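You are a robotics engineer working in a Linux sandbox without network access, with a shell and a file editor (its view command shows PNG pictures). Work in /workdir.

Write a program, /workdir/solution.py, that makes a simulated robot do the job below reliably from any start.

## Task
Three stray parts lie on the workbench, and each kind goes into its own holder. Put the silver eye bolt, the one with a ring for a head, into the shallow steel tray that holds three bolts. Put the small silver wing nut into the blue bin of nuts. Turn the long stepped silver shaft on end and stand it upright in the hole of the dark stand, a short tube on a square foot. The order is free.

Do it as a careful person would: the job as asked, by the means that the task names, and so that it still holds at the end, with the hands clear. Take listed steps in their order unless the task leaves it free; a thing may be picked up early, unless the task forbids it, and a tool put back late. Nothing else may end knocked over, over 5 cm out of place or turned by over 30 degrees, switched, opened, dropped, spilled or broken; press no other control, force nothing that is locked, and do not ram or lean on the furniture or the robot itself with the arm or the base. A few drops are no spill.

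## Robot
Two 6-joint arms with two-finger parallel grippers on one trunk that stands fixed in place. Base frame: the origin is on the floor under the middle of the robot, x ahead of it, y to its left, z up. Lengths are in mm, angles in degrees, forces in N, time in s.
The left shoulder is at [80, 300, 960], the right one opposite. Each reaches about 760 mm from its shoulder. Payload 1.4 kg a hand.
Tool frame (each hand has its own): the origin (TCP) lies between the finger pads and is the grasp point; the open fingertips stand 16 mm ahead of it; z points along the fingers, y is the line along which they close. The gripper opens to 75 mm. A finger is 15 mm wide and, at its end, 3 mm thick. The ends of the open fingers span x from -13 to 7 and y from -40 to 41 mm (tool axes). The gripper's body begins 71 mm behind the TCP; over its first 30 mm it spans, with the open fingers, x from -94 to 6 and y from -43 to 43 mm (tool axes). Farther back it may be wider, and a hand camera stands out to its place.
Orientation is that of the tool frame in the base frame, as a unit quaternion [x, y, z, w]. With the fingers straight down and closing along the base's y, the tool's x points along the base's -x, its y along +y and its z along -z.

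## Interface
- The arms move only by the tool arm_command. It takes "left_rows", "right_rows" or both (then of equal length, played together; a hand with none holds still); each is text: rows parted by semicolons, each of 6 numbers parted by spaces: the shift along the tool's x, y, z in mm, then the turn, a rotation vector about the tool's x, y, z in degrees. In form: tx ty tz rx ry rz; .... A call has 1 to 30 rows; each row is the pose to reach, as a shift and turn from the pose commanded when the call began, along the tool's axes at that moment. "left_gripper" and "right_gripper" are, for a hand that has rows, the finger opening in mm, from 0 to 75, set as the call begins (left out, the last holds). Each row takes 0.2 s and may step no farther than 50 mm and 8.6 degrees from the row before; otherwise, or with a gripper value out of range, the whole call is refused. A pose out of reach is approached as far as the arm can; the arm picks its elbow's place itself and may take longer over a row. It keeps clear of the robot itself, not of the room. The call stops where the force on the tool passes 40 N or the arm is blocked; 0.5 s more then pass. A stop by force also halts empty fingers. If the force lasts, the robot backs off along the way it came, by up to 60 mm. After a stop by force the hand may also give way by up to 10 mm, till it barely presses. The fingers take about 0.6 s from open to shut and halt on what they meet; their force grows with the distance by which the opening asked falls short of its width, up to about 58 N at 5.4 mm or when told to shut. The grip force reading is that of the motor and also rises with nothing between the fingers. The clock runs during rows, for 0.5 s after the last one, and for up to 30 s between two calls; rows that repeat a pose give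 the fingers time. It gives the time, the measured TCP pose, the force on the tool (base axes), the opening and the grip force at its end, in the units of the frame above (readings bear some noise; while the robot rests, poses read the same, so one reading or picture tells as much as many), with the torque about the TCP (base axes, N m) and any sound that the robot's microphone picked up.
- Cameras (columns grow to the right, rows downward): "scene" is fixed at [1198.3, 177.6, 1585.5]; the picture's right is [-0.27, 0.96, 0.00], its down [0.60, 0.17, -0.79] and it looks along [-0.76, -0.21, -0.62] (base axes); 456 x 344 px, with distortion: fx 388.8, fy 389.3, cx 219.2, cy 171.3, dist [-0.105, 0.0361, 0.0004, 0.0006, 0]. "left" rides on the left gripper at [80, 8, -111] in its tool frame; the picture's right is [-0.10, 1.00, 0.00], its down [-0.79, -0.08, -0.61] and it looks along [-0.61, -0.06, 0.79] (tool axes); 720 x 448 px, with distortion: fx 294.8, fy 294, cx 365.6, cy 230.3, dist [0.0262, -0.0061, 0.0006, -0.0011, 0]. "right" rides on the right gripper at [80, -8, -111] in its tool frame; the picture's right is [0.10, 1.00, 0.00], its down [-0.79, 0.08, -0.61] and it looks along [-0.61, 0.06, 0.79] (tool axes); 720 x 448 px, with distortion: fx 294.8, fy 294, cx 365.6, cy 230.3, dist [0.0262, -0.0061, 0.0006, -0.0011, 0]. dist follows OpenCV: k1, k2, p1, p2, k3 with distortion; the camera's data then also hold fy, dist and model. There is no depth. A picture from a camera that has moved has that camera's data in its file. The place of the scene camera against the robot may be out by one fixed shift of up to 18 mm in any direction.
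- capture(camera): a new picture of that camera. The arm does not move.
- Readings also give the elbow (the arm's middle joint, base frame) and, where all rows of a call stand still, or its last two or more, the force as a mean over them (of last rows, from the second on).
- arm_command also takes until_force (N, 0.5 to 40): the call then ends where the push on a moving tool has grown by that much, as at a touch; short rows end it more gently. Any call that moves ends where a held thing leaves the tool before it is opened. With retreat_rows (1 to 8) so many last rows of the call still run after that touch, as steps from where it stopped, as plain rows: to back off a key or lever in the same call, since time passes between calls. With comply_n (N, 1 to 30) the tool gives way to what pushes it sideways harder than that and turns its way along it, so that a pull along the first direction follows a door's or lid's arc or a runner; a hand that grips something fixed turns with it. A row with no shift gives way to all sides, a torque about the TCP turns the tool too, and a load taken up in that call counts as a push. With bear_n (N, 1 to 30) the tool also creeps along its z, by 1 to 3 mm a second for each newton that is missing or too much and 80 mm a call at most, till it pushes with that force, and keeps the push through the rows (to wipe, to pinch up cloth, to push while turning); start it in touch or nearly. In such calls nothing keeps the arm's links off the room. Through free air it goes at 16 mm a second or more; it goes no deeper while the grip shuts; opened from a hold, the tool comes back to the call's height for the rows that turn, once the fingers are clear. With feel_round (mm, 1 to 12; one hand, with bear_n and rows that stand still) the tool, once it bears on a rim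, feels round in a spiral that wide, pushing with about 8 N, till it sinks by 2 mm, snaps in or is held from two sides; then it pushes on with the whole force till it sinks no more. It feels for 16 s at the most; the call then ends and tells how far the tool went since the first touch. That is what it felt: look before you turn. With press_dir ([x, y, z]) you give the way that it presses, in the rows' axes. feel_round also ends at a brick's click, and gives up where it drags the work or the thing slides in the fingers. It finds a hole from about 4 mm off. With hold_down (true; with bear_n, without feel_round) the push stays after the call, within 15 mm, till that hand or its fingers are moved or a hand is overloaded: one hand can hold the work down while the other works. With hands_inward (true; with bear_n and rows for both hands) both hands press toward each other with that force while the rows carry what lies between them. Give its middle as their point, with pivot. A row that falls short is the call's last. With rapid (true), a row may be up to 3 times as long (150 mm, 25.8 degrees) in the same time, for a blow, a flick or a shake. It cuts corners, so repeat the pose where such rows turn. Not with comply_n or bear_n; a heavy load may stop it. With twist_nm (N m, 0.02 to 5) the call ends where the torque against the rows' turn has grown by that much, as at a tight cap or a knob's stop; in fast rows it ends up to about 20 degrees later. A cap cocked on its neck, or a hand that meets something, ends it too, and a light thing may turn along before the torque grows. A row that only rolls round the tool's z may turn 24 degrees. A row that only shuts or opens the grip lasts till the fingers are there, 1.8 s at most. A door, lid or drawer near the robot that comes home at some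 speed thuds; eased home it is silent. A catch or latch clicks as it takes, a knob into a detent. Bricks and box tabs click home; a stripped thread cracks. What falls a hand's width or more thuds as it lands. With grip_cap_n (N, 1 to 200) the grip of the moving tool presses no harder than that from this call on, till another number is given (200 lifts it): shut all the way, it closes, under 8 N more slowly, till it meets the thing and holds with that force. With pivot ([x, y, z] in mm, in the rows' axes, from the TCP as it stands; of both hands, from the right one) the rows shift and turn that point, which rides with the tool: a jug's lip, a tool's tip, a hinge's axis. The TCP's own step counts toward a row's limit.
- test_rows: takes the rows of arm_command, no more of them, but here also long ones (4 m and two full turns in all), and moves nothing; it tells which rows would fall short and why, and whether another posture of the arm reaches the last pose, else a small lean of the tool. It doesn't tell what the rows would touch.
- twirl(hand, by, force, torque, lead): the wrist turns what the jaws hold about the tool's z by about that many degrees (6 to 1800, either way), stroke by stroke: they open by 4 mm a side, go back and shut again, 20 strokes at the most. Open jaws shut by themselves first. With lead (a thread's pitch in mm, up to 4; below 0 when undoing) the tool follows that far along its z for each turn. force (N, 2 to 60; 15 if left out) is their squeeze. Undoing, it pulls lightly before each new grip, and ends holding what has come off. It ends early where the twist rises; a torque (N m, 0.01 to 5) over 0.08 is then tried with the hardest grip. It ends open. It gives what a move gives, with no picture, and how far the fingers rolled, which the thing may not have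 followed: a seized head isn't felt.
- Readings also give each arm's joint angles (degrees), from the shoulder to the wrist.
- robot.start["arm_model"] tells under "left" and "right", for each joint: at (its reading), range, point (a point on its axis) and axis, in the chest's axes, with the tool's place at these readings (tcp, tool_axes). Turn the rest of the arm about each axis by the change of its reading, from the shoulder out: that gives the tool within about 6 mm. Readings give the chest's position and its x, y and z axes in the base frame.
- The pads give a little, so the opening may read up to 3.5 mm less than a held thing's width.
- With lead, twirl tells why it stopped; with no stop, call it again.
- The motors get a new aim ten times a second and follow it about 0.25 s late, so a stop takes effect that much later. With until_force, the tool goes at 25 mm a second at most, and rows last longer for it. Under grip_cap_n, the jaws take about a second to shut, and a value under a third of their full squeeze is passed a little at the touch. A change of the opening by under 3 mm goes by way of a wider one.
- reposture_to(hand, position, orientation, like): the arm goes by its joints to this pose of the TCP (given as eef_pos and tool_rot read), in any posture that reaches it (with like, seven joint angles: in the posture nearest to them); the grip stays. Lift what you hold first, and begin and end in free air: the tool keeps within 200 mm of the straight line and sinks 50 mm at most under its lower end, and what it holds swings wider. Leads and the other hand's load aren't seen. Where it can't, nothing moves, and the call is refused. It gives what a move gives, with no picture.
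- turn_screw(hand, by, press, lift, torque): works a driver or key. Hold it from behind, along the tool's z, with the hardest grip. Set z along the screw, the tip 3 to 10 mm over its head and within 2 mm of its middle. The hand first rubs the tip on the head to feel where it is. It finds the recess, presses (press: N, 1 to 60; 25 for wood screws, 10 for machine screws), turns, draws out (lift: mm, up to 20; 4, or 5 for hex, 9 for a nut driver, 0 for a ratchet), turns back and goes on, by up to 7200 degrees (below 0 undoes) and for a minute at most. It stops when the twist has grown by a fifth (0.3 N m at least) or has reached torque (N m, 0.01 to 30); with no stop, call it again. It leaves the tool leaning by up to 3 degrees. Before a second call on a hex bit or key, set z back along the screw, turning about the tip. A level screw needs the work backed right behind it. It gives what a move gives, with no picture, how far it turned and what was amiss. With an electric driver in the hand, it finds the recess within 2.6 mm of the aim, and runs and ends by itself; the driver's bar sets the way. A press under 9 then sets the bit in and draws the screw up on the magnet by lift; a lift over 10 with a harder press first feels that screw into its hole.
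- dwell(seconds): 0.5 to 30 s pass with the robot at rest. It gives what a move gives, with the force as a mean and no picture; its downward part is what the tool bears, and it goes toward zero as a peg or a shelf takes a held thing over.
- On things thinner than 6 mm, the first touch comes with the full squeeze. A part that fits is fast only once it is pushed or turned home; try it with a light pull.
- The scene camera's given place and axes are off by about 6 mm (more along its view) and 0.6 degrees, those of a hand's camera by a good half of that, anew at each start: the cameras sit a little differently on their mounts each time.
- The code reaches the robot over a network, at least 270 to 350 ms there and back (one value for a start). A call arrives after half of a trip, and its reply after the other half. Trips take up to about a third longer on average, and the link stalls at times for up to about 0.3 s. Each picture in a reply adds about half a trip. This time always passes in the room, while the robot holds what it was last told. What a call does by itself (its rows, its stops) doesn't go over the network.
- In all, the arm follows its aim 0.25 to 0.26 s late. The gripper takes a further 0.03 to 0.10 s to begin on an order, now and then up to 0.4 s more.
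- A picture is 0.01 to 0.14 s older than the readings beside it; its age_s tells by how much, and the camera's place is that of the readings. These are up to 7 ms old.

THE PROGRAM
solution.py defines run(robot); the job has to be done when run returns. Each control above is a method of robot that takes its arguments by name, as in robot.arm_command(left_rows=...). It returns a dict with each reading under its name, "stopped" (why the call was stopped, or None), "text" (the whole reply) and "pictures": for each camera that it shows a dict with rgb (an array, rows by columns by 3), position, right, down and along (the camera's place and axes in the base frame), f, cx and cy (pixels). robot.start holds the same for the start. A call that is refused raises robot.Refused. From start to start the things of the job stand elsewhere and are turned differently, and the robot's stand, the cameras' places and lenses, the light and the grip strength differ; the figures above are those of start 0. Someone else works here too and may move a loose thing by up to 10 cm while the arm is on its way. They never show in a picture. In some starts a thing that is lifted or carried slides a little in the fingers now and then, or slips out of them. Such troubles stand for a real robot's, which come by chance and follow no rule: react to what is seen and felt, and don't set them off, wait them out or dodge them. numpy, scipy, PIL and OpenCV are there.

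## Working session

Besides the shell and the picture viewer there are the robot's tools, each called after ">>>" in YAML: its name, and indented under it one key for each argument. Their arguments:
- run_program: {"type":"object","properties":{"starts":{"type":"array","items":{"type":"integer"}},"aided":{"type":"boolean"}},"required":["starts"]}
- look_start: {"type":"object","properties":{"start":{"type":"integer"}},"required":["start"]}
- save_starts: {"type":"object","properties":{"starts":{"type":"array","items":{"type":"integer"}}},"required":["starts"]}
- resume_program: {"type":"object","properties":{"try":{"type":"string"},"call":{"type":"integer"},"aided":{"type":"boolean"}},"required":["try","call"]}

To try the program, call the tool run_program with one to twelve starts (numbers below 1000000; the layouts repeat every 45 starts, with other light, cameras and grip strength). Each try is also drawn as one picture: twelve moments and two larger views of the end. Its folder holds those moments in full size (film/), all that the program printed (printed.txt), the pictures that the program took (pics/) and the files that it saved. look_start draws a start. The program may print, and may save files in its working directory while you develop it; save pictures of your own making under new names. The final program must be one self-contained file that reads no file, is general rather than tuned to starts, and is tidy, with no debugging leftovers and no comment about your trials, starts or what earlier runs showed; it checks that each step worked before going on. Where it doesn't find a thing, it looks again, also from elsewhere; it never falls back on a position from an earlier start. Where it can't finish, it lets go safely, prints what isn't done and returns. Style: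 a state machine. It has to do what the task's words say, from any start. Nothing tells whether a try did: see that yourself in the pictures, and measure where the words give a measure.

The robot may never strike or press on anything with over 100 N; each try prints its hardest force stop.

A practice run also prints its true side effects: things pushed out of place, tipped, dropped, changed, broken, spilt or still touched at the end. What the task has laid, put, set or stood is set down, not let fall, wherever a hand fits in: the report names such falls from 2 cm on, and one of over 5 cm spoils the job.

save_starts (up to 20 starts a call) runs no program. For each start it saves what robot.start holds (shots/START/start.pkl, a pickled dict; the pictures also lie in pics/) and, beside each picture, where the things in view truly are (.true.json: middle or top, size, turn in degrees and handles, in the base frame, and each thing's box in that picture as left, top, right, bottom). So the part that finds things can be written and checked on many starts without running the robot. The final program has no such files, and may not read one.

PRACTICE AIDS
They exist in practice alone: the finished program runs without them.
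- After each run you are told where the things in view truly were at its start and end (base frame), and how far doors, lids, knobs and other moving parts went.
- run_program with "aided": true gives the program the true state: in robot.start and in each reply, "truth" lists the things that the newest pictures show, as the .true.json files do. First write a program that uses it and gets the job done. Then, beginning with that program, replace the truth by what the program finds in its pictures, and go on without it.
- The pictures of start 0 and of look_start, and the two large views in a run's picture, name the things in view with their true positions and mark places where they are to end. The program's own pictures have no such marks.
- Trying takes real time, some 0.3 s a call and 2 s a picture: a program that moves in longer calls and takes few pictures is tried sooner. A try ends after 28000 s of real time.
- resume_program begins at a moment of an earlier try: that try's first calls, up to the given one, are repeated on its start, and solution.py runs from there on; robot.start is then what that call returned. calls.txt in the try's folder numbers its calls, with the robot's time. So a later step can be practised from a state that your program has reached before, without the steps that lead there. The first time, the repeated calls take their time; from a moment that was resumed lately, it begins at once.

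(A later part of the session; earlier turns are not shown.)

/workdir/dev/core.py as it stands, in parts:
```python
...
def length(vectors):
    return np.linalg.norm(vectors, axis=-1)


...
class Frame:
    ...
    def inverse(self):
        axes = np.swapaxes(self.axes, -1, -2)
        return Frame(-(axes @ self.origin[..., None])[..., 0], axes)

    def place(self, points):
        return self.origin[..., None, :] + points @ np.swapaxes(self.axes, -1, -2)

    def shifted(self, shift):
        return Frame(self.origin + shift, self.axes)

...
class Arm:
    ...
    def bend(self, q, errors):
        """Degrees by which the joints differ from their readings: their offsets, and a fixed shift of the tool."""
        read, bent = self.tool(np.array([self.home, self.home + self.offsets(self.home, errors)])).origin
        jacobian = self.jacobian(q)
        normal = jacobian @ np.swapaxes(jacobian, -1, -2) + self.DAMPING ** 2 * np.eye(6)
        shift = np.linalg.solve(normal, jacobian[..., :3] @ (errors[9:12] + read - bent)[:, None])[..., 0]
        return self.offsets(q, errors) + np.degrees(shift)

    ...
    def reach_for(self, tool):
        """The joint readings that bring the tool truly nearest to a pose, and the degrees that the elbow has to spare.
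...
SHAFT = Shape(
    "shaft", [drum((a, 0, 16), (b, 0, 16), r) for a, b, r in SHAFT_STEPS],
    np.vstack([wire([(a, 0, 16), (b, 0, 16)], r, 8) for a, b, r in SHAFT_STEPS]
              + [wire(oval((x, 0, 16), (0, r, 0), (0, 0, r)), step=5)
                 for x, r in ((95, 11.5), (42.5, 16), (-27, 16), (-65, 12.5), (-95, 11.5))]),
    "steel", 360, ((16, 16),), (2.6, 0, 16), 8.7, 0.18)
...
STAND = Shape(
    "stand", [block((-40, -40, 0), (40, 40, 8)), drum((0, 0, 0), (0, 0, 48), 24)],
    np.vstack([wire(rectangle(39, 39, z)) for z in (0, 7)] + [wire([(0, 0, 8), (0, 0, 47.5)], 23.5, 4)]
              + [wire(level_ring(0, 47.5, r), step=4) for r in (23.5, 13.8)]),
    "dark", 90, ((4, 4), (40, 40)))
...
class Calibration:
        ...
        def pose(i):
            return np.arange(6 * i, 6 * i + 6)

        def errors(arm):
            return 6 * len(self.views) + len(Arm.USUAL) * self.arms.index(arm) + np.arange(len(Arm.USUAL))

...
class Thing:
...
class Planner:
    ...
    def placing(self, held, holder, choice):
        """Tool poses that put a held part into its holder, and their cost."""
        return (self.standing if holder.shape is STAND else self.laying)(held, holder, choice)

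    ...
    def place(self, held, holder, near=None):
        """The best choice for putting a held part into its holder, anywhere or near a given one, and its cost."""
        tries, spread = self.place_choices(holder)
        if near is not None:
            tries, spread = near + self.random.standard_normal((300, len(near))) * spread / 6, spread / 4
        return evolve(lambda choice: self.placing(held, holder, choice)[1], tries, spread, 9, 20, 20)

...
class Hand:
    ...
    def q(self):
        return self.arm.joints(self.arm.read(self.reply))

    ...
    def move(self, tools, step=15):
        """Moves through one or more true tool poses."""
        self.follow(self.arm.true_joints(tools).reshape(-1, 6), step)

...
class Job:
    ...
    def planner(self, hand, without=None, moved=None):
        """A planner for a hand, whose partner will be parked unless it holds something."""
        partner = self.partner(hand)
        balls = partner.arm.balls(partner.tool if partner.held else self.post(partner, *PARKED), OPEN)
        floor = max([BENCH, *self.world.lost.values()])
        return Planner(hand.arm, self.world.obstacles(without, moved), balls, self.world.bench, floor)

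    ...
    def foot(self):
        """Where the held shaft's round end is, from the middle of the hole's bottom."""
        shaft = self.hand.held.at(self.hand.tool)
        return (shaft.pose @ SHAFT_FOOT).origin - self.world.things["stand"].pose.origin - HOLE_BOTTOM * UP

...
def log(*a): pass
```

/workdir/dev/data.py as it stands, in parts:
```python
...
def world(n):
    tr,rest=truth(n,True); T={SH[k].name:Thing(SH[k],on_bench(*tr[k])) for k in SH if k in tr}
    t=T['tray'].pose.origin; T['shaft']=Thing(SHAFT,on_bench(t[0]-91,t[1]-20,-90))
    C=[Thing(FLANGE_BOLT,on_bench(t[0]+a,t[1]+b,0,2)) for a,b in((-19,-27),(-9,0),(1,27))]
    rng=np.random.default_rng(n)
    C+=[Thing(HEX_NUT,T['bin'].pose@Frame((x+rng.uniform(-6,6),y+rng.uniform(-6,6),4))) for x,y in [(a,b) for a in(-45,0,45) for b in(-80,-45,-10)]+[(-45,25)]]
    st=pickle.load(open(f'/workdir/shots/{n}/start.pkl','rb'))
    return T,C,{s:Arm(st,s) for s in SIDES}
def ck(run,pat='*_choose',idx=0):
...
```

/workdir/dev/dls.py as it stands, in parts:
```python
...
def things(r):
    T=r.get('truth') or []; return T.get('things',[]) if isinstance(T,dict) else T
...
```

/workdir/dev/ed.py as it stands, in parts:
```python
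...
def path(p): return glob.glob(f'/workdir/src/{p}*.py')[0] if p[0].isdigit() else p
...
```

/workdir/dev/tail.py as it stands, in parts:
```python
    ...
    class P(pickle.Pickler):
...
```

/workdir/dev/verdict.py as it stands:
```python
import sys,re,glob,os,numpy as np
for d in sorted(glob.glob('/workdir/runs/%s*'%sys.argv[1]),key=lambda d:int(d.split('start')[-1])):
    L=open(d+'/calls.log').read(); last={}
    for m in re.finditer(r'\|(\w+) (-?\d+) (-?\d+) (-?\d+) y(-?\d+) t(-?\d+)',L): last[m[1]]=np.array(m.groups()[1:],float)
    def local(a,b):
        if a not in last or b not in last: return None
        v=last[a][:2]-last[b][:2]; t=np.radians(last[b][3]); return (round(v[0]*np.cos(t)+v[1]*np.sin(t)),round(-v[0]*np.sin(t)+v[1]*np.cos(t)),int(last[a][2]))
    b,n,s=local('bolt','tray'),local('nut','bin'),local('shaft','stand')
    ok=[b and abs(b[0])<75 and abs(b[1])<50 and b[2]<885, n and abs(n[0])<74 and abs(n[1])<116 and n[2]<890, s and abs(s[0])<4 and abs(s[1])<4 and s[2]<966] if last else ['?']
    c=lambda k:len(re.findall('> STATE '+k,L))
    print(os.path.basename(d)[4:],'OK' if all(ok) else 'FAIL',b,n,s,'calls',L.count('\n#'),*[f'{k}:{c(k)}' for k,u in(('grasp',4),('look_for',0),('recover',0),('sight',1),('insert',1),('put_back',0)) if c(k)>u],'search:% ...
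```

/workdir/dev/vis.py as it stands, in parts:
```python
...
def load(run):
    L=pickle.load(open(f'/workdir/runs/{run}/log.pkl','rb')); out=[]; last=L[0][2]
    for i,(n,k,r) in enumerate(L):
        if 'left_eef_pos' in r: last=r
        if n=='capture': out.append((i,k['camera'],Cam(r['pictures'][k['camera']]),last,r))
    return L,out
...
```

```bash
cd /workdir; sed -i 's/ok=\[b and abs(b\[0\])<75 and abs(b\[1\])<50 and b\[2\]<885, n and abs(n\[0\])<74 and abs(n\[1\])<116 and n\[2\]<890/ok=[b and abs(b[0])<75 and abs(b[1])<50 and 865<b[2]<885, n and abs(n[0])<74 and abs(n[1])<116 and 865<n[2]<890/' dev/verdict.py; python dev/verdict.py 022; dev/st 022_start17 | grep -vE "unmoved|route|found|held" | sed -n '/plan shaft/,$p' | cut -c1-130 | head -120
```

```text
start11 OK (42, -1, 868) (-14, 77, 876) (0, 0, 963) calls 208 grasp:6 look_for:1 search:1 drops ['8', '2']  
start17 FAIL (45, -3, 868) (-41, -93, 874) (-1, -22, 1024) calls 445 grasp:8 look_for:1 sight:3 put_back:2 search:1 drops ['5', '10'] CAP 
start19 OK (43, 1, 868) (-28, -89, 874) (0, 1, 963) calls 254 grasp:5 insert:2 search:0 drops ['5', '4']  
start30 OK (46, 0, 868) (-24, -17, 875) (-2, -2, 963) calls 196 grasp:5 search:0 drops ['10', '13']  
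start31 OK (44, 4, 868) (-37, -93, 874) (0, 1, 963) calls 201 search:1 drops ['6', '2']  
start37 OK (33, -4, 868) (50, 56, 875) (0, 1, 963) calls 256 insert:2 search:0 drops ['8', '7']  
start38 OK (49, -3, 868) (14, 64, 874) (0, -1, 963) calls 170 search:0 drops ['8', '9']  
start39 OK (49, -3, 868) (39, 53, 874) (-1, 1, 963) calls 279 grasp:5 look_for:1 insert:2 search:1 drops ['10', '4']  
> STATE plan shaft
> direct left None inf
> shift left 29.53 left [78.7 -0.7 30. 4.9 0. -11.1 -76.8 3.4] 3.31
> width 25.00
> STATE drag shaft
> STATE let_lie shaft
> lies <518.2 153.5 876 y-86 m0.31 v3>
> STATE plan shaft
> direct left [-3. 179.9 0.5 -7.1 6. 168.8 -8. 10.9] 25.53
> shift left 19.20 left [68.6 180.4 -16.5 -1.2 0. 1. -4.5 -0. ] 0.99
> width 32.10
> STATE raise_shaft shaft
> stand [169. 12.1 9.4] 25.22
> STATE sight shaft
> hanging 0.28 [-7.2 1.4 -10.3 -0.1 1.3 -0. ]
> stand [169.3 7.1 10.1] 182.14
> STATE put_back shaft
> STATE set_aside shaft
> STATE let_lie shaft
> lies <523.1 150.7 876 y-86 m0.32 v3>
> STATE plan shaft
> direct left [-9. 180.1 1.3 -6.5 5.7 168.4 16.2 9.4] 24.85
> shift left 19.51 left [62.9 179.7 -18. -1.1 0. -3.5 -2.2 0.1] 0.97
> width 31.10
> STATE look_for shaft
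> search shaft <524.2 150.9 876 y-85 m0.35 v3>
> STATE plan shaft
> direct left [-8.2 180.2 1.2 -7.9 6. 169.8 6.8 9.3] 24.53
> shift left 19.82 left [62.8 179.8 -19.9 -0.4 0. -3.7 -2.4 -0.3] 0.99
> width 32.70
> STATE raise_shaft shaft
> stand [169.9 0.1 8.9] 21.10
> STATE sight shaft
> hanging 0.29 [-7.5 0. -6.9 0.8 1.9 0.1]
> stand [170.5 3.6 11.1] 175.97
> STATE put_back shaft
> STATE set_aside shaft
> STATE let_lie shaft
> lies <525.2 155.0 876 y-85 m0.32 v3>
> STATE plan shaft
> direct left [-3.1 180.3 -0.1 -6. 7. 167.8 9.5 9.2] 24.43
> shift left 21.09 left [63.1 180.4 -16.6 -1.4 0. -5. -6.3 -0.5] 1.06
> width 32.40
> STATE raise_shaft shaft
> stand [167.7 -7.1 11.4] 22.80
> STATE sight shaft
> CAP
```

```bash
cd /workdir && ls runs | grep -E "start(17|32)"; dev/py - <<'E'
from data import *
import core
core.log=lambda *a: None
for idx in (0,1):
    j=ck('022_start17','*_put_back',idx); h=j.hand; S=j.world.things['stand']
    print('errors',h.arm.errors[:12],'q',h.q,'true q',h.q+h.arm.bend(h.q,h.arm.errors),'held centre in tool',h.held.centre, 'foot',j.foot())
    d=(h.arm.base-S.centre)*(1,1,0); print('dist',length(d),h.arm.base,h.arm.links,h.arm.hand,h.arm.offset); d/=length(d)
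    for mm in (0,3,6,9,12,16,20):
        T=Thing(STAND,S.pose.shifted(d*mm)); P=j.planner(h,None,T); c,cost=P.place(h.held,T)
        tool=P.placing(h.held,T,c[None])[0]; q,sp=h.arm.reach_for(tool)
        print(mm,c,round(cost,1),q[0],sp)
E
W=170 dev/lg 022_start17 | sed -n '/STATE raise_shaft/,/STATE put_back/p' | grep -v route | head -48 | tail -22
```

```text
014_start32
015_start17
015_start32
016_start32
017_start32
018_start17
018_start32
022_start17
errors [-0.3 -0.6 -0.1 -6.4 -0.2  1.3  0.6  0.2  0.1  1.3  0.3  0. ] q [-17.6  70.8  23.3  -7.9   0.4  -0.2] true q [-18.6  58.5  47.5 -25.6  -0.5   1.2] held centre in tool [14.1 -1.1 -1.9] foot [-10.8   0.6  50.8]
dist 755.1996529929862 [ 60.2 300.  960. ] [264.  252.2  74. ] [ 44.   -0.  166.2] 20.0
0 [169.3   7.1  10.1] 182.1 [-17.6  74.2  24.  -13.1   0.2   0.3] [-17.4]
3 [169.3   8.9  12.1] 165.7 [-17.6  74.2  24.  -13.1   0.2   0.3] [-12.1]
6 [169.3  14.9  10.5] 38.4 [-17.6  73.3  25.8 -14.    0.2   0.3] [3.4]
9 [169.3   3.8  11.8] 18.9 [-17.6  71.4  29.8 -16.    0.2   0.3] [9.8]
12 [169.4  10.7  10. ] 11.9 [-17.6  69.6  33.3 -17.7   0.2   0.3] [15.3]
16 [169.4  -7.8   8.2] 9.1 [-17.6  68.3  35.5 -17.8   0.2   0.2] [18.5]
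20 [169.5   2.    6.6] 7.0 [-17.6  67.6  36.2 -16.3   0.    0. ] [19.6]
errors [-0.3 -0.6 -0.1 -6.4 -0.2  1.2  0.6  0.3  0.2  1.7  1.2  0.2] q [-17.6  70.8  24.1  -8.8   0.5   0.1] true q [-18.5  58.9  47.6 -26.1  -0.3   1.4] held centre in tool [15.6 -2.4 -1.5] foot [-12.    2.1  46.1]
dist 755.5079397838994 [ 60.2 300.  960. ] [264.  252.2  74. ] [ 44.   -0.  166.2] 20.0
0 [170.5   3.6  11.1] 176.0 [-17.6  74.8  24.  -15.3  -0.2  -0.1] [-15.7]
3 [170.5  10.9  10.6] 158.2 [-17.6  74.8  24.  -15.3  -0.2  -0.1] [-9.5]
6 [170.5  14.3   9.3] 31.7 [-17.6  73.6  26.6 -16.6  -0.2  -0.1] [4.5]
9 [170.5  -4.1  11.2] 15.1 [-17.6  71.3  31.1 -18.9  -0.2  -0.1] [12.]
12 [170.5   4.7  10.2] 10.8 [-17.6  69.8  34.3 -20.5  -0.2  -0.1] [16.8]
16 [170.6  19.3   7.6] 8.4 [-17.6  68.8  35.5 -19.4  -0.3  -0.2] [18.6]
20 [170.8  18.    5.9] 6.5 [-17.6  68.1  36.  -17.4  -0.5  -0.5] [19.3]
#162 p pos [714.2, 91.9, 1290.6] w 32.0 50.0 |shaft 681 90 1309 y-14 t31
#163 p pos [720.5, 89.5, 1277.0] w 32.0 50.3 |shaft 688 88 1296 y-14 t30
#164 p pos [729.1, 87.4, 1258.5] w 32.0 49.6 |shaft 696 85 1277 y-14 t28
#165 p pos [733.9, 85.2, 1246.1] w 32.0 50.0 |shaft 701 83 1264 y-14 t27
#166 p pos [741.4, 82.9, 1224.2] w 32.0 50.0 |shaft 709 80 1242 y-14 t25
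#167 p pos [747.4, 80.2, 1205.5] w 32.0 49.7 |shaft 715 78 1223 y-14 t24
#168 p pos [754.1, 79.4, 1187.4] w 32.0 50.1 |shaft 721 76 1206 y-14 t22
#169 p pos [758.5, 76.7, 1170.9] w 31.5 46.7 |shaft 727 74 1186 y-19 t21
#170 p pos [763.9, 75.1, 1150.8] w 31.9 48.2 |shaft 732 72 1164 y-19 t19
#171 p pos [768.2, 74.6, 1135.0] w 31.9 48.9 |shaft 736 71 1149 y-19 t18
#172 p pos [772.1, 72.0, 1115.7] w 31.9 48.2 |shaft 740 70 1129 y-19 t16
#173 p pos [775.7, 70.4, 1096.9] w 31.9 48.9 |shaft 744 69 1111 y-19 t15
#174 p pos [778.9, 69.7, 1077.8] w 31.9 48.9 |shaft 747 67 1091 y-19 t13
#175 p pos [781.1, 68.8, 1059.4] w 31.9 49.2 |shaft 749 67 1073 y-19 t12
#176 p pos [782.9, 67.2, 1038.6] w 31.9 48.2 |shaft 750 66 1053 y-19 t10
#177 p pos [784.6, 68.1, 1028.4] w 31.9 48.4 |shaft 752 66 1042 y-19 t10
#178 p pos [785.4, 66.9, 1016.0] w 31.9 48.6 |shaft 753 65 1030 y-19 t9
#179 p pos [786.4, 67.6, 1005.9] w 31.9 48.6 |shaft 753 65 1019 y-19 t8
#180 p pos [787.3, 67.3, 1000.9] w 31.9 48.4 |shaft 754 65 1015 y-19 t8
> STATE sight shaft
> peek right [707.8 -40.3 1059.4] 2.09
#181 r n 22 {'g': 75.0} pos [706.6, -40.4, 1073.6] w 74.4 0.1 |shaft 754 65 1014 y-19 t8
```

```bash
cd /workdir && dev/py - <<'E'
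from data import *
import re
for r in ['022_start17','022_start11','022_start19','021_start28','021_start31','022_start31','020_start21','022_start30']:
    L=pickle.load(open(f'/workdir/runs/{r}/log.pkl','rb'))
    def tr(n):
        for i in range(n,-1,-1):
            T=L[i][2].get('truth') or []; T=T.get('things',[]) if isinstance(T,dict) else T
            for t in T:
                if t['name']=='layshaft': return t,i
    for st in ('raise_shaft','align'):
      fs=sorted(glob.glob(f'/workdir/runs/{r}/ck/*_{st}.pkl'))
      for k,f in enumerate(fs[:2]):
        n=int(os.path.basename(f)[:3]); j=ck(r,f'*_{st}',k); h=j.hand; t,i=tr(n)
        print(r,st,n,i,'planned/held',h.held.centre,'truth in model tool',h.tool.inverse().place(np.array([t['centre']],float))[0],'tilt',t['tilt'],'choice',j.move.choice[:5],'pitch',round(h.arm.errors[3],1))
print(SHAFT.centre)
E
```

```text
022_start17 raise_shaft 137 137 planned/held [ 5.6 -0.   7. ] truth in model tool [4.3 1.3 4.3] tilt 90 choice [ -3.  179.9   0.5  -7.1   6. ] pitch -6.4
022_start17 raise_shaft 280 280 planned/held [10.6  0.   6.8] truth in model tool [9.3 1.8 5.7] tilt 90 choice [ -8.2 180.2   1.2  -7.9   6. ] pitch -6.4
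022_start11 raise_shaft 84 84 planned/held [ 3.6 -0.   3.4] truth in model tool [ 0.8 -0.7  2.3] tilt 92 choice [ -1.1 180.1   4.   -1.6   2.6] pitch -0.7
022_start11 align 115 115 planned/held [10.7 -0.9 -0.1] truth in model tool [ 7.2 -1.5  1. ] tilt 0 choice [ -1.1 180.1   4.   -1.6   2.6] pitch -0.6
022_start19 raise_shaft 131 131 planned/held [2.8 0.  4.2] truth in model tool [-1.6  2.9  5.6] tilt 91 choice [ -0.2 180.4   0.6  -0.4   3.2] pitch -0.6
022_start19 align 163 163 planned/held [7.7 0.6 5.4] truth in model tool [ 4.4 -0.3  5. ] tilt 2 choice [ -0.2 180.4   0.6  -0.4   3.2] pitch -0.6
022_start19 align 190 190 planned/held [8.3 1.1 4.7] truth in model tool [ 4.1 -0.1  4. ] tilt 2 choice [ -0.2 180.4   0.6  -0.4   3.2] pitch -0.6
021_start28 raise_shaft 106 106 planned/held [3.4 0.2 4.5] truth in model tool [0.8 1.5 4.4] tilt 90 choice [ -0.9 180.7  -3.7  -9.2   2.1] pitch -2.2
021_start28 align 142 142 planned/held [12.8  0.9  2. ] truth in model tool [ 9.7 -0.5  1.9] tilt 6 choice [ -0.9 180.7  -3.7  -9.2   2.1] pitch -2.2
021_start28 align 188 188 planned/held [ 6.8 -1.5  1.5] truth in model tool [5.7 1.5 1.6] tilt 5 choice [ -0.9 180.7  -3.7  -9.2   2.1] pitch -2.2
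021_start31 raise_shaft 157 157 planned/held [2.2 0.1 5.2] truth in model tool [ 1.2 -0.2  6.9] tilt 90 choice [  0.3 180.4  -6.4 -10.3   3.2] pitch 2.5
021_start31 align 192 192 planned/held [ 7.4 -2.5  6.6] truth in model tool [ 0.7 -1.7  8.3] tilt 1 choice [  0.3 180.4  -6.4 -10.3   3.2] pitch 2.5
022_start31 raise_shaft 119 119 planned/held [ 0.2 -0.   2.6] truth in model tool [0.1 1.1 3.2] tilt 90 choice [  2.4 179.2  -6.8  -0.1   1.5] pitch 2.9
022_start31 align 156 156 planned/held [ 7.  -0.6  0.7] truth in model tool [ 1.3 -0.9  1.6] tilt 1 choice [  2.4 179.2  -6.8  -0.1   1.5] pitch 2.9
020_start21 raise_shaft 219 219 planned/held [ 5.6 -0.   8. ] truth in model tool [1.8 2.6 7.2] tilt 90 choice [ -3.  180.7  -3.5  -9.8   6.7] pitch 0.1
020_start21 align 258 258 planned/held [10.5 -1.7  6.5] truth in model tool [ 5.  -2.8  6. ] tilt 2 choice [ -3.  180.7  -3.5  -9.8   6.7] pitch 0.1
020_start21 align 288 288 planned/held [10.8  2.3  6.6] truth in model tool [ 5.3 -2.5  6.3] tilt 3 choice [ -3.  180.7  -3.5  -9.8   6.7] pitch 0.1
022_start30 raise_shaft 133 133 planned/held [0.6 0.  7.1] truth in model tool [-0.2  0.   4.5] tilt 90 choice [  2.  180.6  -6.  -10.1   6.1] pitch -2.5
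022_start30 align 165 165 planned/held [ 7.7 -0.7  1.8] truth in model tool [ 6.  -1.5  4.6] tilt 1 choice [  2.  180.6  -6.  -10.1   6.1] pitch -2.5
(2.6, 0, 16)
```

```bash
cd /workdir && cat dev/dls2.py | head -40; dev/py - <<'E'
from data import *
for r in ['014_start32','015_start17','015_start32','016_start32','017_start32','018_start17','018_start32','022_start17']:
    try: L=pickle.load(open(f'/workdir/runs/{r}/log.pkl','rb'))
    except Exception as e: print(r,e); continue
    rows=[]
    for n,k,rep in L:
        if 'left_joint angles' not in rep: continue
        T=rep.get('truth') or []; T=T.get('things',[]) if isinstance(T,dict) else T
        t=[t for t in T if t['name']=='layshaft']; q=rep['left_joint angles']
        if t and 25<rep['left_gripper_width']<36 and t[0]['tilt']<25 and t[0]['centre'][2]<1090:
            c=np.array(t[0]['centre']); p=np.array(rep['left_eef_pos']); b=np.array([60.2,300])
            rows.append((q[3],length(p[:2]-b),length(c[:2]-b),c[2],t[0]['tilt']))
    rows=np.array(rows)
    print(r,len(rows))
    if len(rows):
        rows=rows[np.argsort(rows[:,0])]; print(rows[np.unique(np.linspace(0,len(rows)-1,6).astype(int))])
E
dev/py - <<'E'
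from data import *
st=pickle.load(open('/workdir/shots/0/start.pkl','rb')); print(st['arm_model']['left']['range'],st['arm_model']['left']['at'])
E
```

```text
from dls import *
S=[]
for run,c,rng in (('018_start17','161_sight',list(range(133,163))),('018_start17','161_sight',list(range(176,200))),('018_start3','140_sight',range(111,141))):
    J=ck(run,c); L=J.hands[0]; LOG=pickle.load(open(f'runs/{run}/log.pkl','rb')); rng=[i for i in rng if 'position' in LOG[i][1]]
    q=np.array([L.arm.joints(L.arm.read(LOG[i][2])) for i in rng]); P=np.array([[t for t in things(LOG[i][2]) if t['name']=='layshaft'][0]['centre'] for i in rng])
    cmd=np.array([L.arm.joints(Frame(LOG[i][1]['position'],Rotation.from_quat(LOG[i][1]['orientation']).as_matrix())) for i in rng])
    S.append((run,L.arm,L.held.pose@Frame((0,0,16)),q,P,cmd))
for mode in ('read','cmd','mean'):
  for free in (0,1):
    def M(A,q,cmd,p,s):
        c=A.base_shift(A.errors)*s; at={'read':q,'cmd':cmd,'mean':q+np.median(cmd-q,0)*0+(cmd-q)/2}[mode]
        return A.tool(q+A.bend(q,A.errors)+np.degrees(dls(jac(A,at),np.r_[c,0,0,0],*(p if free else (10,150)))))
    def res(x,flat=True):
        r=[((M(A,q,cmd,x[:2],x[2+(i==2)])@H@Frame(x[4+3*i:7+3*i])).origin-P) for i,(run,A,H,q,P,cmd) in enumerate(S)]
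        r=[(e[:,None]@turn(2,s[3][:,0]))[:,0] for e,s in zip(r,S)]
        return np.r_[np.concatenate([(e*(1,1,.1)).ravel() for e in r]),x[4:]/10] if flat else r
    f=least_squares(res,np.r_[10,150,1,1,np.zeros(3*len(S))],loss='soft_l1',x_scale=np.r_[3,100,.1,.1,np.ones(3*len(S))])
    print(mode,'%.0f'%f.cost,f.x[:2],'%.2f %.2f'%tuple(f.x[2:4]),f.x[4:])
    if free:
      for e in res(f.x,False)[:3]: print('   ',e[:,0])
014_start32 0
015_start17 0
015_start32 0
016_start32 [Errno 2] No such file or directory: '/workdir/runs/016_start32/log.pkl'
017_start32 [Errno 2] No such file or directory: '/workdir/runs/017_start32/log.pkl'
018_start17 264
[[  20.6  758.8  710.1 1038.     6. ]
 [  22.7  756.3  701.8 1004.     7. ]
 [  24.6  753.8  698.  1079.     9. ]
 [  28.   751.3  712.  1033.     5. ]
 [  31.1  758.7  705.9  993.     4. ]
 [  40.3  757.   725.9 1041.    10. ]]
018_start32 0
022_start17 38
[[  36.2  761.1  730.3 1047.     9. ]
 [  36.9  763.3  732.5 1014.     8. ]
 [  37.   763.4  732.2 1012.     8. ]
 [  37.6  763.5  732.5 1009.     7. ]
 [  37.9  763.3  732.8 1010.     7. ]
 [  38.5  760.7  730.3 1036.    10. ]]
[[-148.0, 173.0], [-88.0, 118.0], [0.0, 0.0], [2.0, 175.0], [-88.0, 88.0], [2.0, 178.0], [-118.0, 118.0]] [0.32, 26.48, 0.0, 92.58, 61.65, 90.36, -0.27]
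```

>>> run_program:
  starts: [45,46,47,48,49,50,51,52,58,62]
  aided: true

```text
start 45: the program ran to its end; ended at 891 s after 360 calls; force stops 0; side effects: none; picture: runs/023_start45/film.png
truly, at the start (base frame, mm): eye bolt middle [588.0, 118.0, 864.0], turned -73.0 degrees; bolt tray middle [620.0, 250.0, 874.0], turned 0.0 degrees; wing nut middle [577.0, -14.0, 870.0], turned 73.0 degrees; parts bin middle [623.0, -147.0, 922.0], turned -101.0 degrees; layshaft middle [529.0, 230.0, 876.0], turned -94.0 degrees; shaft stand middle [726.0, 101.0, 884.0], turned -78.0 degrees; nut middle [558.0, -172.0, 868.0], turned -55.0 degrees; flange bolt middle [601.0, 223.0, 872.0], turned 0.0 degrees; flange bolt middle [611.0, 250.0, 872.0], turned 0.0 degrees; nut middle [583.0, -177.0, 868.0], turned 14.0 degrees; flange bolt middle [621.0, 277.0, 872.0], turned 0.0 degrees; nut middle [552.0, -138.0, 868.0], turned -78.0 degrees; nut middle [599.0, -147.0, 868.0], turned -9.0 degrees; nut middle [625.0, -187.0, 868.0], turned 83.0 degrees; nut middle [626.0, -153.0, 868.0], turned 60.0 degrees; synchro ring middle [785.0, 330.0, 864.0], turned -90.0 degrees
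truly, at the end (base frame, mm): eye bolt middle [674.0, 248.0, 868.0], turned 69.0 degrees; bolt tray middle [621.0, 250.0, 874.0], turned 0.0 degrees; wing nut middle [624.0, -120.0, 874.0], turned 132.0 degrees; parts bin middle [623.0, -147.0, 922.0], turned -101.0 degrees; layshaft middle [728.0, 100.0, 963.0], turned -16.0 degrees; shaft stand middle [727.0, 101.0, 884.0], turned -78.0 degrees; flange bolt middle [612.0, 255.0, 871.0], turned -4.0 degrees; flange bolt middle [602.0, 228.0, 871.0], turned -4.0 degrees; flange bolt middle [622.0, 283.0, 871.0], turned -4.0 degrees; nut middle [558.0, -172.0, 868.0], turned -55.0 degrees; nut middle [583.0, -177.0, 868.0], turned 14.0 degrees; nut middle [552.0, -138.0, 868.0], turned -78.0 degrees; nut middle [625.0, -187.0, 868.0], turned 83.0 degrees; nut middle [599.0, -147.0, 868.0], turned -9.0 degrees; nut middle [572.0, -97.0, 868.0], turned -101.0 degrees; nut middle [626.0, -153.0, 868.0], turned 60.0 degrees
truly, parts that move: right workbench drawer slides from 0 (shut) to 565 (open) mm: 0 at the start, 0 to 0 on the way, 0 at the end; dowel pin slides from 0 (shut) to 10 (open) mm: 0 at the start, 0 to 0 on the way, 0 at the end; ball bearing inner race turns from 0 (shut) to 360 (open) degrees: -0 at the start, -0 to -0 on the way, -0 at the end
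A move was stopped: stopped in row 10 (left hand): the held thing left the tool; the commanded pose is now the measured one
All three parts are in their holders.

start 46: the program ran to its end; ended at 529 s after 185 calls; force stops 0; side effects: none; picture: runs/023_start46/film.png
truly, at the start (base frame, mm): eye bolt middle [589.0, 9.0, 864.0], turned -93.0 degrees; bolt tray middle [620.0, 200.0, 874.0], turned 0.0 degrees; wing nut middle [593.0, -115.0, 870.0], turned 8.0 degrees; parts bin middle [605.0, -234.0, 922.0], turned -92.0 degrees; layshaft middle [529.0, 180.0, 876.0], turned -94.0 degrees; shaft stand middle [742.0, 44.0, 884.0], turned 59.0 degrees; flange bolt middle [621.0, 227.0, 872.0], turned 0.0 degrees; flange bolt middle [611.0, 200.0, 872.0], turned 0.0 degrees; flange bolt middle [601.0, 173.0, 872.0], turned 0.0 degrees; synchro ring middle [785.0, 280.0, 864.0], turned -90.0 degrees; idler gear middle [790.0, 180.0, 874.0], turned -90.0 degrees; round pump cover middle [798.0, 390.0, 867.0], turned -90.0 degrees; thrust washer middle [778.0, 503.0, 862.0], turned -90.0 degrees
truly, at the end (base frame, mm): eye bolt middle [664.0, 199.0, 868.0], turned 63.0 degrees; bolt tray middle [620.0, 200.0, 874.0], turned 0.0 degrees; wing nut middle [664.0, -231.0, 874.0], turned 7.0 degrees; parts bin middle [605.0, -235.0, 922.0], turned -92.0 degrees; layshaft middle [741.0, 43.0, 963.0], turned -12.0 degrees; shaft stand middle [742.0, 44.0, 884.0], turned 59.0 degrees; nut middle [570.0, -271.0, 868.0], turned 23.0 degrees; nut middle [581.0, -239.0, 868.0], turned 0.0 degrees; nut middle [573.0, -192.0, 868.0], turned -23.0 degrees; nut middle [614.0, -274.0, 868.0], turned 92.0 degrees; nut middle [609.0, -240.0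, 868.0], turned 69.0 degrees; flange bolt middle [621.0, 222.0, 871.0], turned 4.0 degrees; flange bolt middle [611.0, 200.0, 872.0], turned 0.0 degrees; flange bolt middle [601.0, 173.0, 872.0], turned 0.0 degrees; nut middle [618.0, -193.0, 868.0], turned 46.0 degrees; nut middle [648.0, -193.0, 868.0], turned 115.0 degrees
truly, parts that move: dowel pin slides from 0 (shut) to 10 (open) mm: 0 at the start, 0 to 0 on the way, 0 at the end; ball bearing inner race turns from 0 (shut) to 360 (open) degrees: -0 at the start, -0 to -0 on the way, -0 at the end; vice jaw slides from 0 (shut) to 80 (open) mm: -0 at the start, -0 to -0 on the way, -0 at the end
All three parts are in their holders.

start 47: the program ran to its end; ended at 581 s after 209 calls; force stops 0; side effects: none; picture: runs/023_start47/film.png
truly, at the start (base frame, mm): eye bolt middle [520.0, 60.0, 864.0], turned 0.0 degrees; bolt tray middle [620.0, 200.0, 874.0], turned 0.0 degrees; wing nut middle [586.0, 37.0, 870.0], turned 83.0 degrees; parts bin middle [658.0, -201.0, 922.0], turned -38.0 degrees; layshaft middle [529.0, 180.0, 876.0], turned -94.0 degrees; shaft stand middle [772.0, 76.0, 884.0], turned 173.0 degrees; nut middle [590.0, -222.0, 868.0], turned -38.0 degrees; nut middle [617.0, -259.0, 868.0], turned -15.0 degrees; nut middle [604.0, -202.0, 868.0], turned 31.0 degrees; flange bolt middle [621.0, 227.0, 872.0], turned 0.0 degrees; flange bolt middle [611.0, 200.0, 872.0], turned 0.0 degrees; flange bolt middle [601.0, 173.0, 872.0], turned 0.0 degrees; nut middle [650.0, -270.0, 868.0], turned 8.0 degrees; nut middle [666.0, -250.0, 868.0], turned 77.0 degrees; synchro ring middle [785.0, 280.0, 864.0], turned -90.0 degrees; right workbench drawer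 middle [737.0, -149.0, 735.0], slid to 0.0 (shut 0.0, open 565.0)
truly, at the end (base frame, mm): eye bolt middle [662.0, 200.0, 868.0], turned 62.0 degrees; bolt tray middle [620.0, 202.0, 874.0], turned -1.0 degrees; parts bin middle [658.0, -201.0, 922.0], turned -38.0 degrees; layshaft middle [772.0, 75.0, 963.0], turned -12.0 degrees; shaft stand middle [772.0, 76.0, 884.0], turned 173.0 degrees; nut middle [590.0, -222.0, 868.0], turned -38.0 degrees; nut middle [617.0, -259.0, 868.0], turned -15.0 degrees; flange bolt middle [621.0, 224.0, 871.0], turned 3.0 degrees; flange bolt middle [610.0, 197.0, 871.0], turned 3.0 degrees; nut middle [604.0, -202.0, 868.0], turned 31.0 degrees; flange bolt middle [600.0, 170.0, 871.0], turned 3.0 degrees; nut middle [650.0, -270.0, 868.0], turned 8.0 degrees; nut middle [647.0, -223.0, 868.0], turned 54.0 degrees; nut middle [666.0, -250.0, 868.0], turned 77.0 degrees; nut middle [694.0, -217.0, 868.0], turned 146.0 degrees
truly, parts that move: right workbench drawer slides from 0 (shut) to 565 (open) mm: 0 at the start, 0 to 0 on the way, 0 at the end; ball bearing inner race turns from 0 (shut) to 360 (open) degrees: -0 at the start, -0 to -0 on the way, -0 at the end; dowel pin slides from 0 (shut) to 10 (open) mm: 0 at the start, 0 to 0 on the way, 0 at the end
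All three parts are in their holders.

start 48: the program ran to its end; ended at 534 s after 207 calls; force stops 0; side effects: none; picture: runs/023_start48/film.png
truly, at the start (base frame, mm): eye bolt middle [573.0, -5.0, 864.0], turned -4.0 degrees; bolt tray middle [670.0, 150.0, 874.0], turned 0.0 degrees; wing nut middle [617.0, -59.0, 870.0], turned -7.0 degrees; parts bin middle [618.0, -296.0, 922.0], turned -173.0 degrees; layshaft middle [579.0, 130.0, 876.0], turned -94.0 degrees; shaft stand middle [721.0, -25.0, 884.0], turned -143.0 degrees; nut middle [577.0, -267.0, 868.0], turned -58.0 degrees; nut middle [581.0, -310.0, 868.0], turned 11.0 degrees; nut middle [575.0, -242.0, 868.0], turned -127.0 degrees; flange bolt middle [671.0, 177.0, 872.0], turned 0.0 degrees; flange bolt middle [661.0, 150.0, 872.0], turned 0.0 degrees; flange bolt middle [651.0, 123.0, 872.0], turned 0.0 degrees; right workbench drawer middle [787.0, -199.0, 735.0], slid to 0.0 (shut 0.0, open 565.0); synchro ring middle [835.0, 230.0, 864.0], turned -90.0 degrees
truly, at the end (base frame, mm): eye bolt middle [715.0, 149.0, 868.0], turned 63.0 degrees; bolt tray middle [671.0, 150.0, 874.0], turned 0.0 degrees; parts bin middle [618.0, -296.0, 922.0], turned -173.0 degrees; layshaft middle [722.0, -26.0, 963.0], turned -25.0 degrees; shaft stand middle [721.0, -25.0, 884.0], turned -143.0 degrees; nut middle [581.0, -310.0, 868.0], turned 11.0 degrees; nut middle [577.0, -267.0, 868.0], turned -58.0 degrees; nut middle [575.0, -242.0, 868.0], turned -127.0 degrees; flange bolt middle [672.0, 183.0, 871.0], turned -4.0 degrees; flange bolt middle [662.0, 155.0, 871.0], turned -4.0 degrees; flange bolt middle [652.0, 129.0, 871.0], turned -4.0 degrees
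truly, parts that move: right workbench drawer slides from 0 (shut) to 565 (open) mm: 0 at the start, 0 to 0 on the way, 0 at the end; ball bearing inner race turns from 0 (shut) to 360 (open) degrees: -0 at the start, -0 to -0 on the way, -0 at the end
All three parts are in their holders.

start 49: the program ran to its end; ended at 729 s after 311 calls; force stops 0; side effects: none; picture: runs/023_start49/film.png
truly, at the start (base frame, mm): eye bolt middle [570.0, 60.0, 864.0], turned 0.0 degrees; bolt tray middle [670.0, 200.0, 874.0], turned 0.0 degrees; wing nut middle [568.0, 10.0, 870.0], turned -155.0 degrees; parts bin middle [664.0, -163.0, 922.0], turned -91.0 degrees; layshaft middle [579.0, 180.0, 876.0], turned -94.0 degrees; shaft stand middle [703.0, -12.0, 884.0], turned -127.0 degrees; nut middle [604.0, -198.0, 868.0], turned -45.0 degrees; nut middle [593.0, -166.0, 868.0], turned -68.0 degrees; nut middle [630.0, -200.0, 868.0], turned 24.0 degrees; nut middle [640.0, -167.0, 868.0], turned 1.0 degrees; flange bolt middle [661.0, 200.0, 872.0], turned 0.0 degrees; flange bolt middle [671.0, 227.0, 872.0], turned 0.0 degrees; flange bolt middle [651.0, 173.0, 872.0], turned 0.0 degrees; nut middle [673.0, -202.0, 868.0], turned 93.0 degrees; nut middle [668.0, -168.0, 868.0], turned 70.0 degrees; synchro ring middle [835.0, 280.0, 864.0], turned -90.0 degrees
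truly, at the end (base frame, mm): eye bolt middle [713.0, 199.0, 868.0], turned 63.0 degrees; bolt tray middle [671.0, 200.0, 874.0], turned 0.0 degrees; wing nut middle [658.0, -141.0, 874.0], turned -178.0 degrees; parts bin middle [664.0, -163.0, 922.0], turned -91.0 degrees; layshaft middle [704.0, -12.0, 963.0], turned -18.0 degrees; shaft stand middle [703.0, -12.0, 884.0], turned -127.0 degrees; nut middle [604.0, -198.0, 868.0], turned -45.0 degrees; nut middle [593.0, -166.0, 868.0], turned -68.0 degrees; nut middle [630.0, -200.0, 868.0], turned 24.0 degrees; flange bolt middle [672.0, 227.0, 872.0], turned 0.0 degrees; flange bolt middle [662.0, 200.0, 872.0], turned 0.0 degrees; flange bolt middle [652.0, 179.0, 871.0], turned -4.0 degrees; nut middle [640.0, -167.0, 868.0], turned 1.0 degrees; nut middle [673.0, -202.0, 868.0], turned 93.0 degrees; nut middle [630.0, -121.0, 868.0], turned -22.0 degrees; nut middle [668.0, -168.0, 868.0], turned 70.0 degrees
truly, parts that move: right workbench drawer slides from 0 (shut) to 565 (open) mm: 0 at the start, 0 to 0 on the way, 0 at the end; dowel pin slides from 0 (shut) to 10 (open) mm: 0 at the start, 0 to 0 on the way, 0 at the end; ball bearing inner race turns from 0 (shut) to 360 (open) degrees: -0 at the start, -0 to -0 on the way, -0 at the end
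All three parts are in their holders.

start 50: the program ran to its end; ended at 520 s after 190 calls; force stops 0; side effects: none; picture: runs/023_start50/film.png
truly, at the start (base frame, mm): eye bolt middle [520.0, 60.0, 864.0], turned 0.0 degrees; bolt tray middle [620.0, 200.0, 874.0], turned 0.0 degrees; wing nut middle [499.0, 11.0, 870.0], turned 54.0 degrees; parts bin middle [604.0, -188.0, 922.0], turned 43.0 degrees; layshaft middle [529.0, 180.0, 876.0], turned -94.0 degrees; shaft stand middle [723.0, 46.0, 884.0], turned -71.0 degrees; flange bolt middle [621.0, 227.0, 872.0], turned 0.0 degrees; flange bolt middle [611.0, 200.0, 872.0], turned 0.0 degrees; flange bolt middle [601.0, 173.0, 872.0], turned 0.0 degrees; right workbench drawer middle [737.0, -149.0, 735.0], slid to 0.0 (shut 0.0, open 565.0); idler gear middle [790.0, 180.0, 874.0], turned -90.0 degrees; round pump cover middle [798.0, 390.0, 867.0], turned -90.0 degrees; thrust washer middle [778.0, 503.0, 862.0], turned -90.0 degrees
truly, at the end (base frame, mm): eye bolt middle [663.0, 199.0, 868.0], turned 63.0 degrees; bolt tray middle [620.0, 200.0, 874.0], turned 0.0 degrees; parts bin middle [604.0, -188.0, 922.0], turned 43.0 degrees; layshaft middle [723.0, 45.0, 963.0], turned -21.0 degrees; shaft stand middle [723.0, 46.0, 884.0], turned -71.0 degrees; flange bolt middle [621.0, 227.0, 872.0], turned 0.0 degrees; flange bolt middle [611.0, 200.0, 872.0], turned 0.0 degrees; flange bolt middle [601.0, 173.0, 872.0], turned 0.0 degrees
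truly, parts that move: right workbench drawer slides from 0 (shut) to 565 (open) mm: 0 at the start, 0 to 0 on the way, 0 at the end; dowel pin slides from 0 (shut) to 10 (open) mm: 0 at the start, 0 to 0 on the way, 0 at the end; ball bearing inner race turns from 0 (shut) to 360 (open) degrees: -0 at the start, -0 to -0 on the way, -0 at the end
All three parts are in their holders.

start 51: the program ran to its end; ended at 515 s after 173 calls; force stops 0; side effects: none; picture: runs/023_start51/film.png
truly, at the start (base frame, mm): eye bolt middle [519.0, 22.0, 864.0], turned -166.0 degrees; bolt tray middle [620.0, 250.0, 874.0], turned 0.0 degrees; wing nut middle [610.0, 74.0, 870.0], turned -139.0 degrees; parts bin middle [599.0, -153.0, 922.0], turned -51.0 degrees; layshaft middle [529.0, 230.0, 876.0], turned -94.0 degrees; shaft stand middle [719.0, 104.0, 884.0], turned -96.0 degrees; nut middle [547.0, -202.0, 868.0], turned -28.0 degrees; nut middle [528.0, -160.0, 868.0], turned -51.0 degrees; nut middle [576.0, -219.0, 868.0], turned -5.0 degrees; flange bolt middle [601.0, 223.0, 872.0], turned 0.0 degrees; flange bolt middle [611.0, 250.0, 872.0], turned 0.0 degrees; nut middle [546.0, -143.0, 868.0], turned 18.0 degrees; flange bolt middle [621.0, 277.0, 872.0], turned 0.0 degrees; nut middle [597.0, -203.0, 868.0], turned 64.0 degrees; nut middle [584.0, -172.0, 868.0], turned 41.0 degrees; nut middle [605.0, -154.0, 868.0], turned 110.0 degrees
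truly, at the end (base frame, mm): eye bolt middle [657.0, 248.0, 868.0], turned -118.0 degrees; bolt tray middle [621.0, 250.0, 874.0], turned 0.0 degrees; wing nut middle [641.0, -119.0, 874.0], turned -161.0 degrees; parts bin middle [599.0, -153.0, 922.0], turned -51.0 degrees; layshaft middle [719.0, 103.0, 963.0], turned -17.0 degrees; shaft stand middle [719.0, 104.0, 884.0], turned -96.0 degrees; nut middle [547.0, -202.0, 868.0], turned -28.0 degrees; nut middle [576.0, -219.0, 868.0], turned -5.0 degrees; nut middle [528.0, -160.0, 868.0], turned -51.0 degrees; flange bolt middle [622.0, 277.0, 872.0], turned 0.0 degrees; flange bolt middle [612.0, 245.0, 871.0], turned 5.0 degrees; flange bolt middle [602.0, 218.0, 871.0], turned 5.0 degrees; nut middle [546.0, -143.0, 868.0], turned 18.0 degrees; nut middle [597.0, -203.0, 868.0], turned 64.0 degrees; nut middle [584.0, -172.0, 868.0], turned 41.0 degrees; nut middle [605.0, -154.0, 868.0], turned 110.0 degrees
truly, parts that move: ball bearing inner race turns from 0 (shut) to 360 (open) degrees: -0 at the start, -0 to -0 on the way, -0 at the end
All three parts are in their holders.

start 52: the program ran to its end; ended at 513 s after 179 calls; force stops 0; side effects: none; picture: runs/023_start52/film.png
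truly, at the start (base frame, mm): eye bolt middle [512.0, 78.0, 864.0], turned -53.0 degrees; bolt tray middle [620.0, 250.0, 874.0], turned 0.0 degrees; wing nut middle [620.0, 75.0, 870.0], turned -111.0 degrees; parts bin middle [595.0, -201.0, 922.0], turned 58.0 degrees; layshaft middle [529.0, 230.0, 876.0], turned -94.0 degrees; shaft stand middle [754.0, 73.0, 884.0], turned 151.0 degrees; flange bolt middle [601.0, 223.0, 872.0], turned 0.0 degrees; flange bolt middle [611.0, 250.0, 872.0], turned 0.0 degrees; flange bolt middle [621.0, 277.0, 872.0], turned 0.0 degrees; synchro ring middle [785.0, 330.0, 864.0], turned -90.0 degrees; idler gear middle [790.0, 230.0, 874.0], turned -90.0 degrees; right workbench drawer middle [737.0, -99.0, 735.0], slid to 0.0 (shut 0.0, open 565.0); round pump cover middle [798.0, 440.0, 867.0], turned -90.0 degrees
truly, at the end (base frame, mm): eye bolt middle [664.0, 248.0, 868.0], turned 63.0 degrees; bolt tray middle [620.0, 250.0, 874.0], turned 0.0 degrees; parts bin middle [595.0, -201.0, 922.0], turned 58.0 degrees; layshaft middle [753.0, 73.0, 963.0], turned -18.0 degrees; shaft stand middle [754.0, 73.0, 884.0], turned 151.0 degrees; flange bolt middle [611.0, 250.0, 872.0], turned 0.0 degrees; flange bolt middle [601.0, 223.0, 872.0], turned 0.0 degrees; flange bolt middle [621.0, 277.0, 872.0], turned 0.0 degrees
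truly, parts that move: right workbench drawer slides from 0 (shut) to 565 (open) mm: 0 at the start, 0 to 0 on the way, 0 at the end; ball bearing inner race turns from 0 (shut) to 360 (open) degrees: -0 at the start, -0 to -0 on the way, -0 at the end; dowel pin slides from 0 (shut) to 10 (open) mm: 0 at the start, 0 to 0 on the way, 0 at the end
All three parts are in their holders.

start 58: the program ran to its end; ended at 558 s after 191 calls; force stops 0; side effects: none; picture: runs/023_start58/film.png
truly, at the start (base frame, mm): eye bolt middle [606.0, 8.0, 864.0], turned -17.0 degrees; bolt tray middle [620.0, 250.0, 874.0], turned 0.0 degrees; wing nut middle [590.0, 94.0, 870.0], turned -13.0 degrees; parts bin middle [628.0, -168.0, 922.0], turned -72.0 degrees; layshaft middle [529.0, 230.0, 876.0], turned -94.0 degrees; shaft stand middle [666.0, 106.0, 884.0], turned 90.0 degrees; nut middle [562.0, -194.0, 868.0], turned -49.0 degrees; nut middle [583.0, -221.0, 868.0], turned -26.0 degrees; flange bolt middle [601.0, 223.0, 872.0], turned 0.0 degrees; flange bolt middle [611.0, 250.0, 872.0], turned 0.0 degrees; flange bolt middle [621.0, 277.0, 872.0], turned 0.0 degrees; nut middle [560.0, -148.0, 868.0], turned -72.0 degrees; nut middle [608.0, -214.0, 868.0], turned 43.0 degrees; synchro ring middle [785.0, 330.0, 864.0], turned -90.0 degrees; idler gear middle [790.0, 230.0, 874.0], turned -90.0 degrees; right workbench drawer middle [737.0, -99.0, 735.0], slid to 0.0 (shut 0.0, open 565.0)
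truly, at the end (base frame, mm): eye bolt middle [664.0, 248.0, 868.0], turned 64.0 degrees; bolt tray middle [620.0, 250.0, 874.0], turned 0.0 degrees; wing nut middle [702.0, -174.0, 876.0], turned -2.0 degrees; parts bin middle [628.0, -168.0, 922.0], turned -72.0 degrees; layshaft middle [727.0, 47.0, 963.0], turned -19.0 degrees; shaft stand middle [727.0, 48.0, 884.0], turned 100.0 degrees; nut middle [562.0, -194.0, 868.0], turned -49.0 degrees; nut middle [583.0, -221.0, 868.0], turned -26.0 degrees; flange bolt middle [611.0, 245.0, 871.0], turned 4.0 degrees; flange bolt middle [621.0, 272.0, 871.0], turned 4.0 degrees; flange bolt middle [601.0, 218.0, 871.0], turned 4.0 degrees; nut middle [608.0, -214.0, 868.0], turned 43.0 degrees; nut middle [560.0, -148.0, 868.0], turned -72.0 degrees; nut middle [607.0, -180.0, 868.0], turned 20.0 degrees; nut middle [582.0, -139.0, 868.0], turned -3.0 degrees; nut middle [649.0, -202.0, 868.0], turned 112.0 degrees
truly, parts that move: right workbench drawer slides from 0 (shut) to 565 (open) mm: 0 at the start, 0 to 0 on the way, 0 at the end; dowel pin slides from 0 (shut) to 10 (open) mm: 0 at the start, 0 to 0 on the way, 0 at the end; ball bearing inner race turns from 0 (shut) to 360 (open) degrees: -0 at the start, -0 to -0 on the way, -0 at the end
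All three parts are in their holders.

start 62: the program ran to its end; ended at 935 s after 404 calls; force stops 0; side effects: none; picture: runs/023_start62/film.png
truly, at the start (base frame, mm): eye bolt middle [557.0, 63.0, 864.0], turned 44.0 degrees; bolt tray middle [620.0, 250.0, 874.0], turned 0.0 degrees; wing nut middle [526.0, -29.0, 870.0], turned -30.0 degrees; parts bin middle [696.0, -117.0, 922.0], turned 178.0 degrees; layshaft middle [529.0, 230.0, 876.0], turned -94.0 degrees; shaft stand middle [778.0, 63.0, 884.0], turned -92.0 degrees; flange bolt middle [601.0, 223.0, 872.0], turned 0.0 degrees; flange bolt middle [611.0, 250.0, 872.0], turned 0.0 degrees; flange bolt middle [621.0, 277.0, 872.0], turned 0.0 degrees; nut middle [657.0, -125.0, 868.0], turned 2.0 degrees; nut middle [660.0, -82.0, 868.0], turned -67.0 degrees; nut middle [691.0, -121.0, 868.0], turned -21.0 degrees; nut middle [662.0, -56.0, 868.0], turned -136.0 degrees; nut middle [692.0, -93.0, 868.0], turned -90.0 degrees; nut middle [738.0, -160.0, 868.0], turned 25.0 degrees; nut middle [738.0, -130.0, 868.0], turned -44.0 degrees
truly, at the end (base frame, mm): eye bolt middle [664.0, 251.0, 868.0], turned 63.0 degrees; bolt tray middle [621.0, 250.0, 874.0], turned 0.0 degrees; parts bin middle [668.0, -132.0, 922.0], turned 158.0 degrees; layshaft middle [522.0, 166.0, 876.0], turned -86.0 degrees; shaft stand middle [778.0, 63.0, 884.0], turned -92.0 degrees; flange bolt middle [611.0, 255.0, 871.0], turned -4.0 degrees; flange bolt middle [601.0, 228.0, 871.0], turned -4.0 degrees; flange bolt middle [621.0, 277.0, 872.0], turned 0.0 degrees; nut middle [628.0, -126.0, 868.0], turned -18.0 degrees; nut middle [662.0, -134.0, 868.0], turned -41.0 degrees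; nut middle [693.0, -187.0, 868.0], turned 5.0 degrees; nut middle [703.0, -158.0, 868.0], turned -64.0 degrees; nut middle [672.0, -108.0, 868.0], turned -110.0 degrees; nut middle [657.0, -64.0, 868.0], turned -156.0 degrees
truly, parts that move: right workbench drawer slides from 0 (shut) to 565 (open) mm: 0 at the start, 0 to 0 on the way, 0 at the end; ball bearing inner race turns from 0 (shut) to 360 (open) degrees: -0 at the start, -0 to -0 on the way, -0 at the end; dowel pin slides from 0 (shut) to 10 (open) mm: 0 at the start, 0 to 0 on the way, 0 at the end
Not done: the shaft is not in the stand: too many tries failed
```

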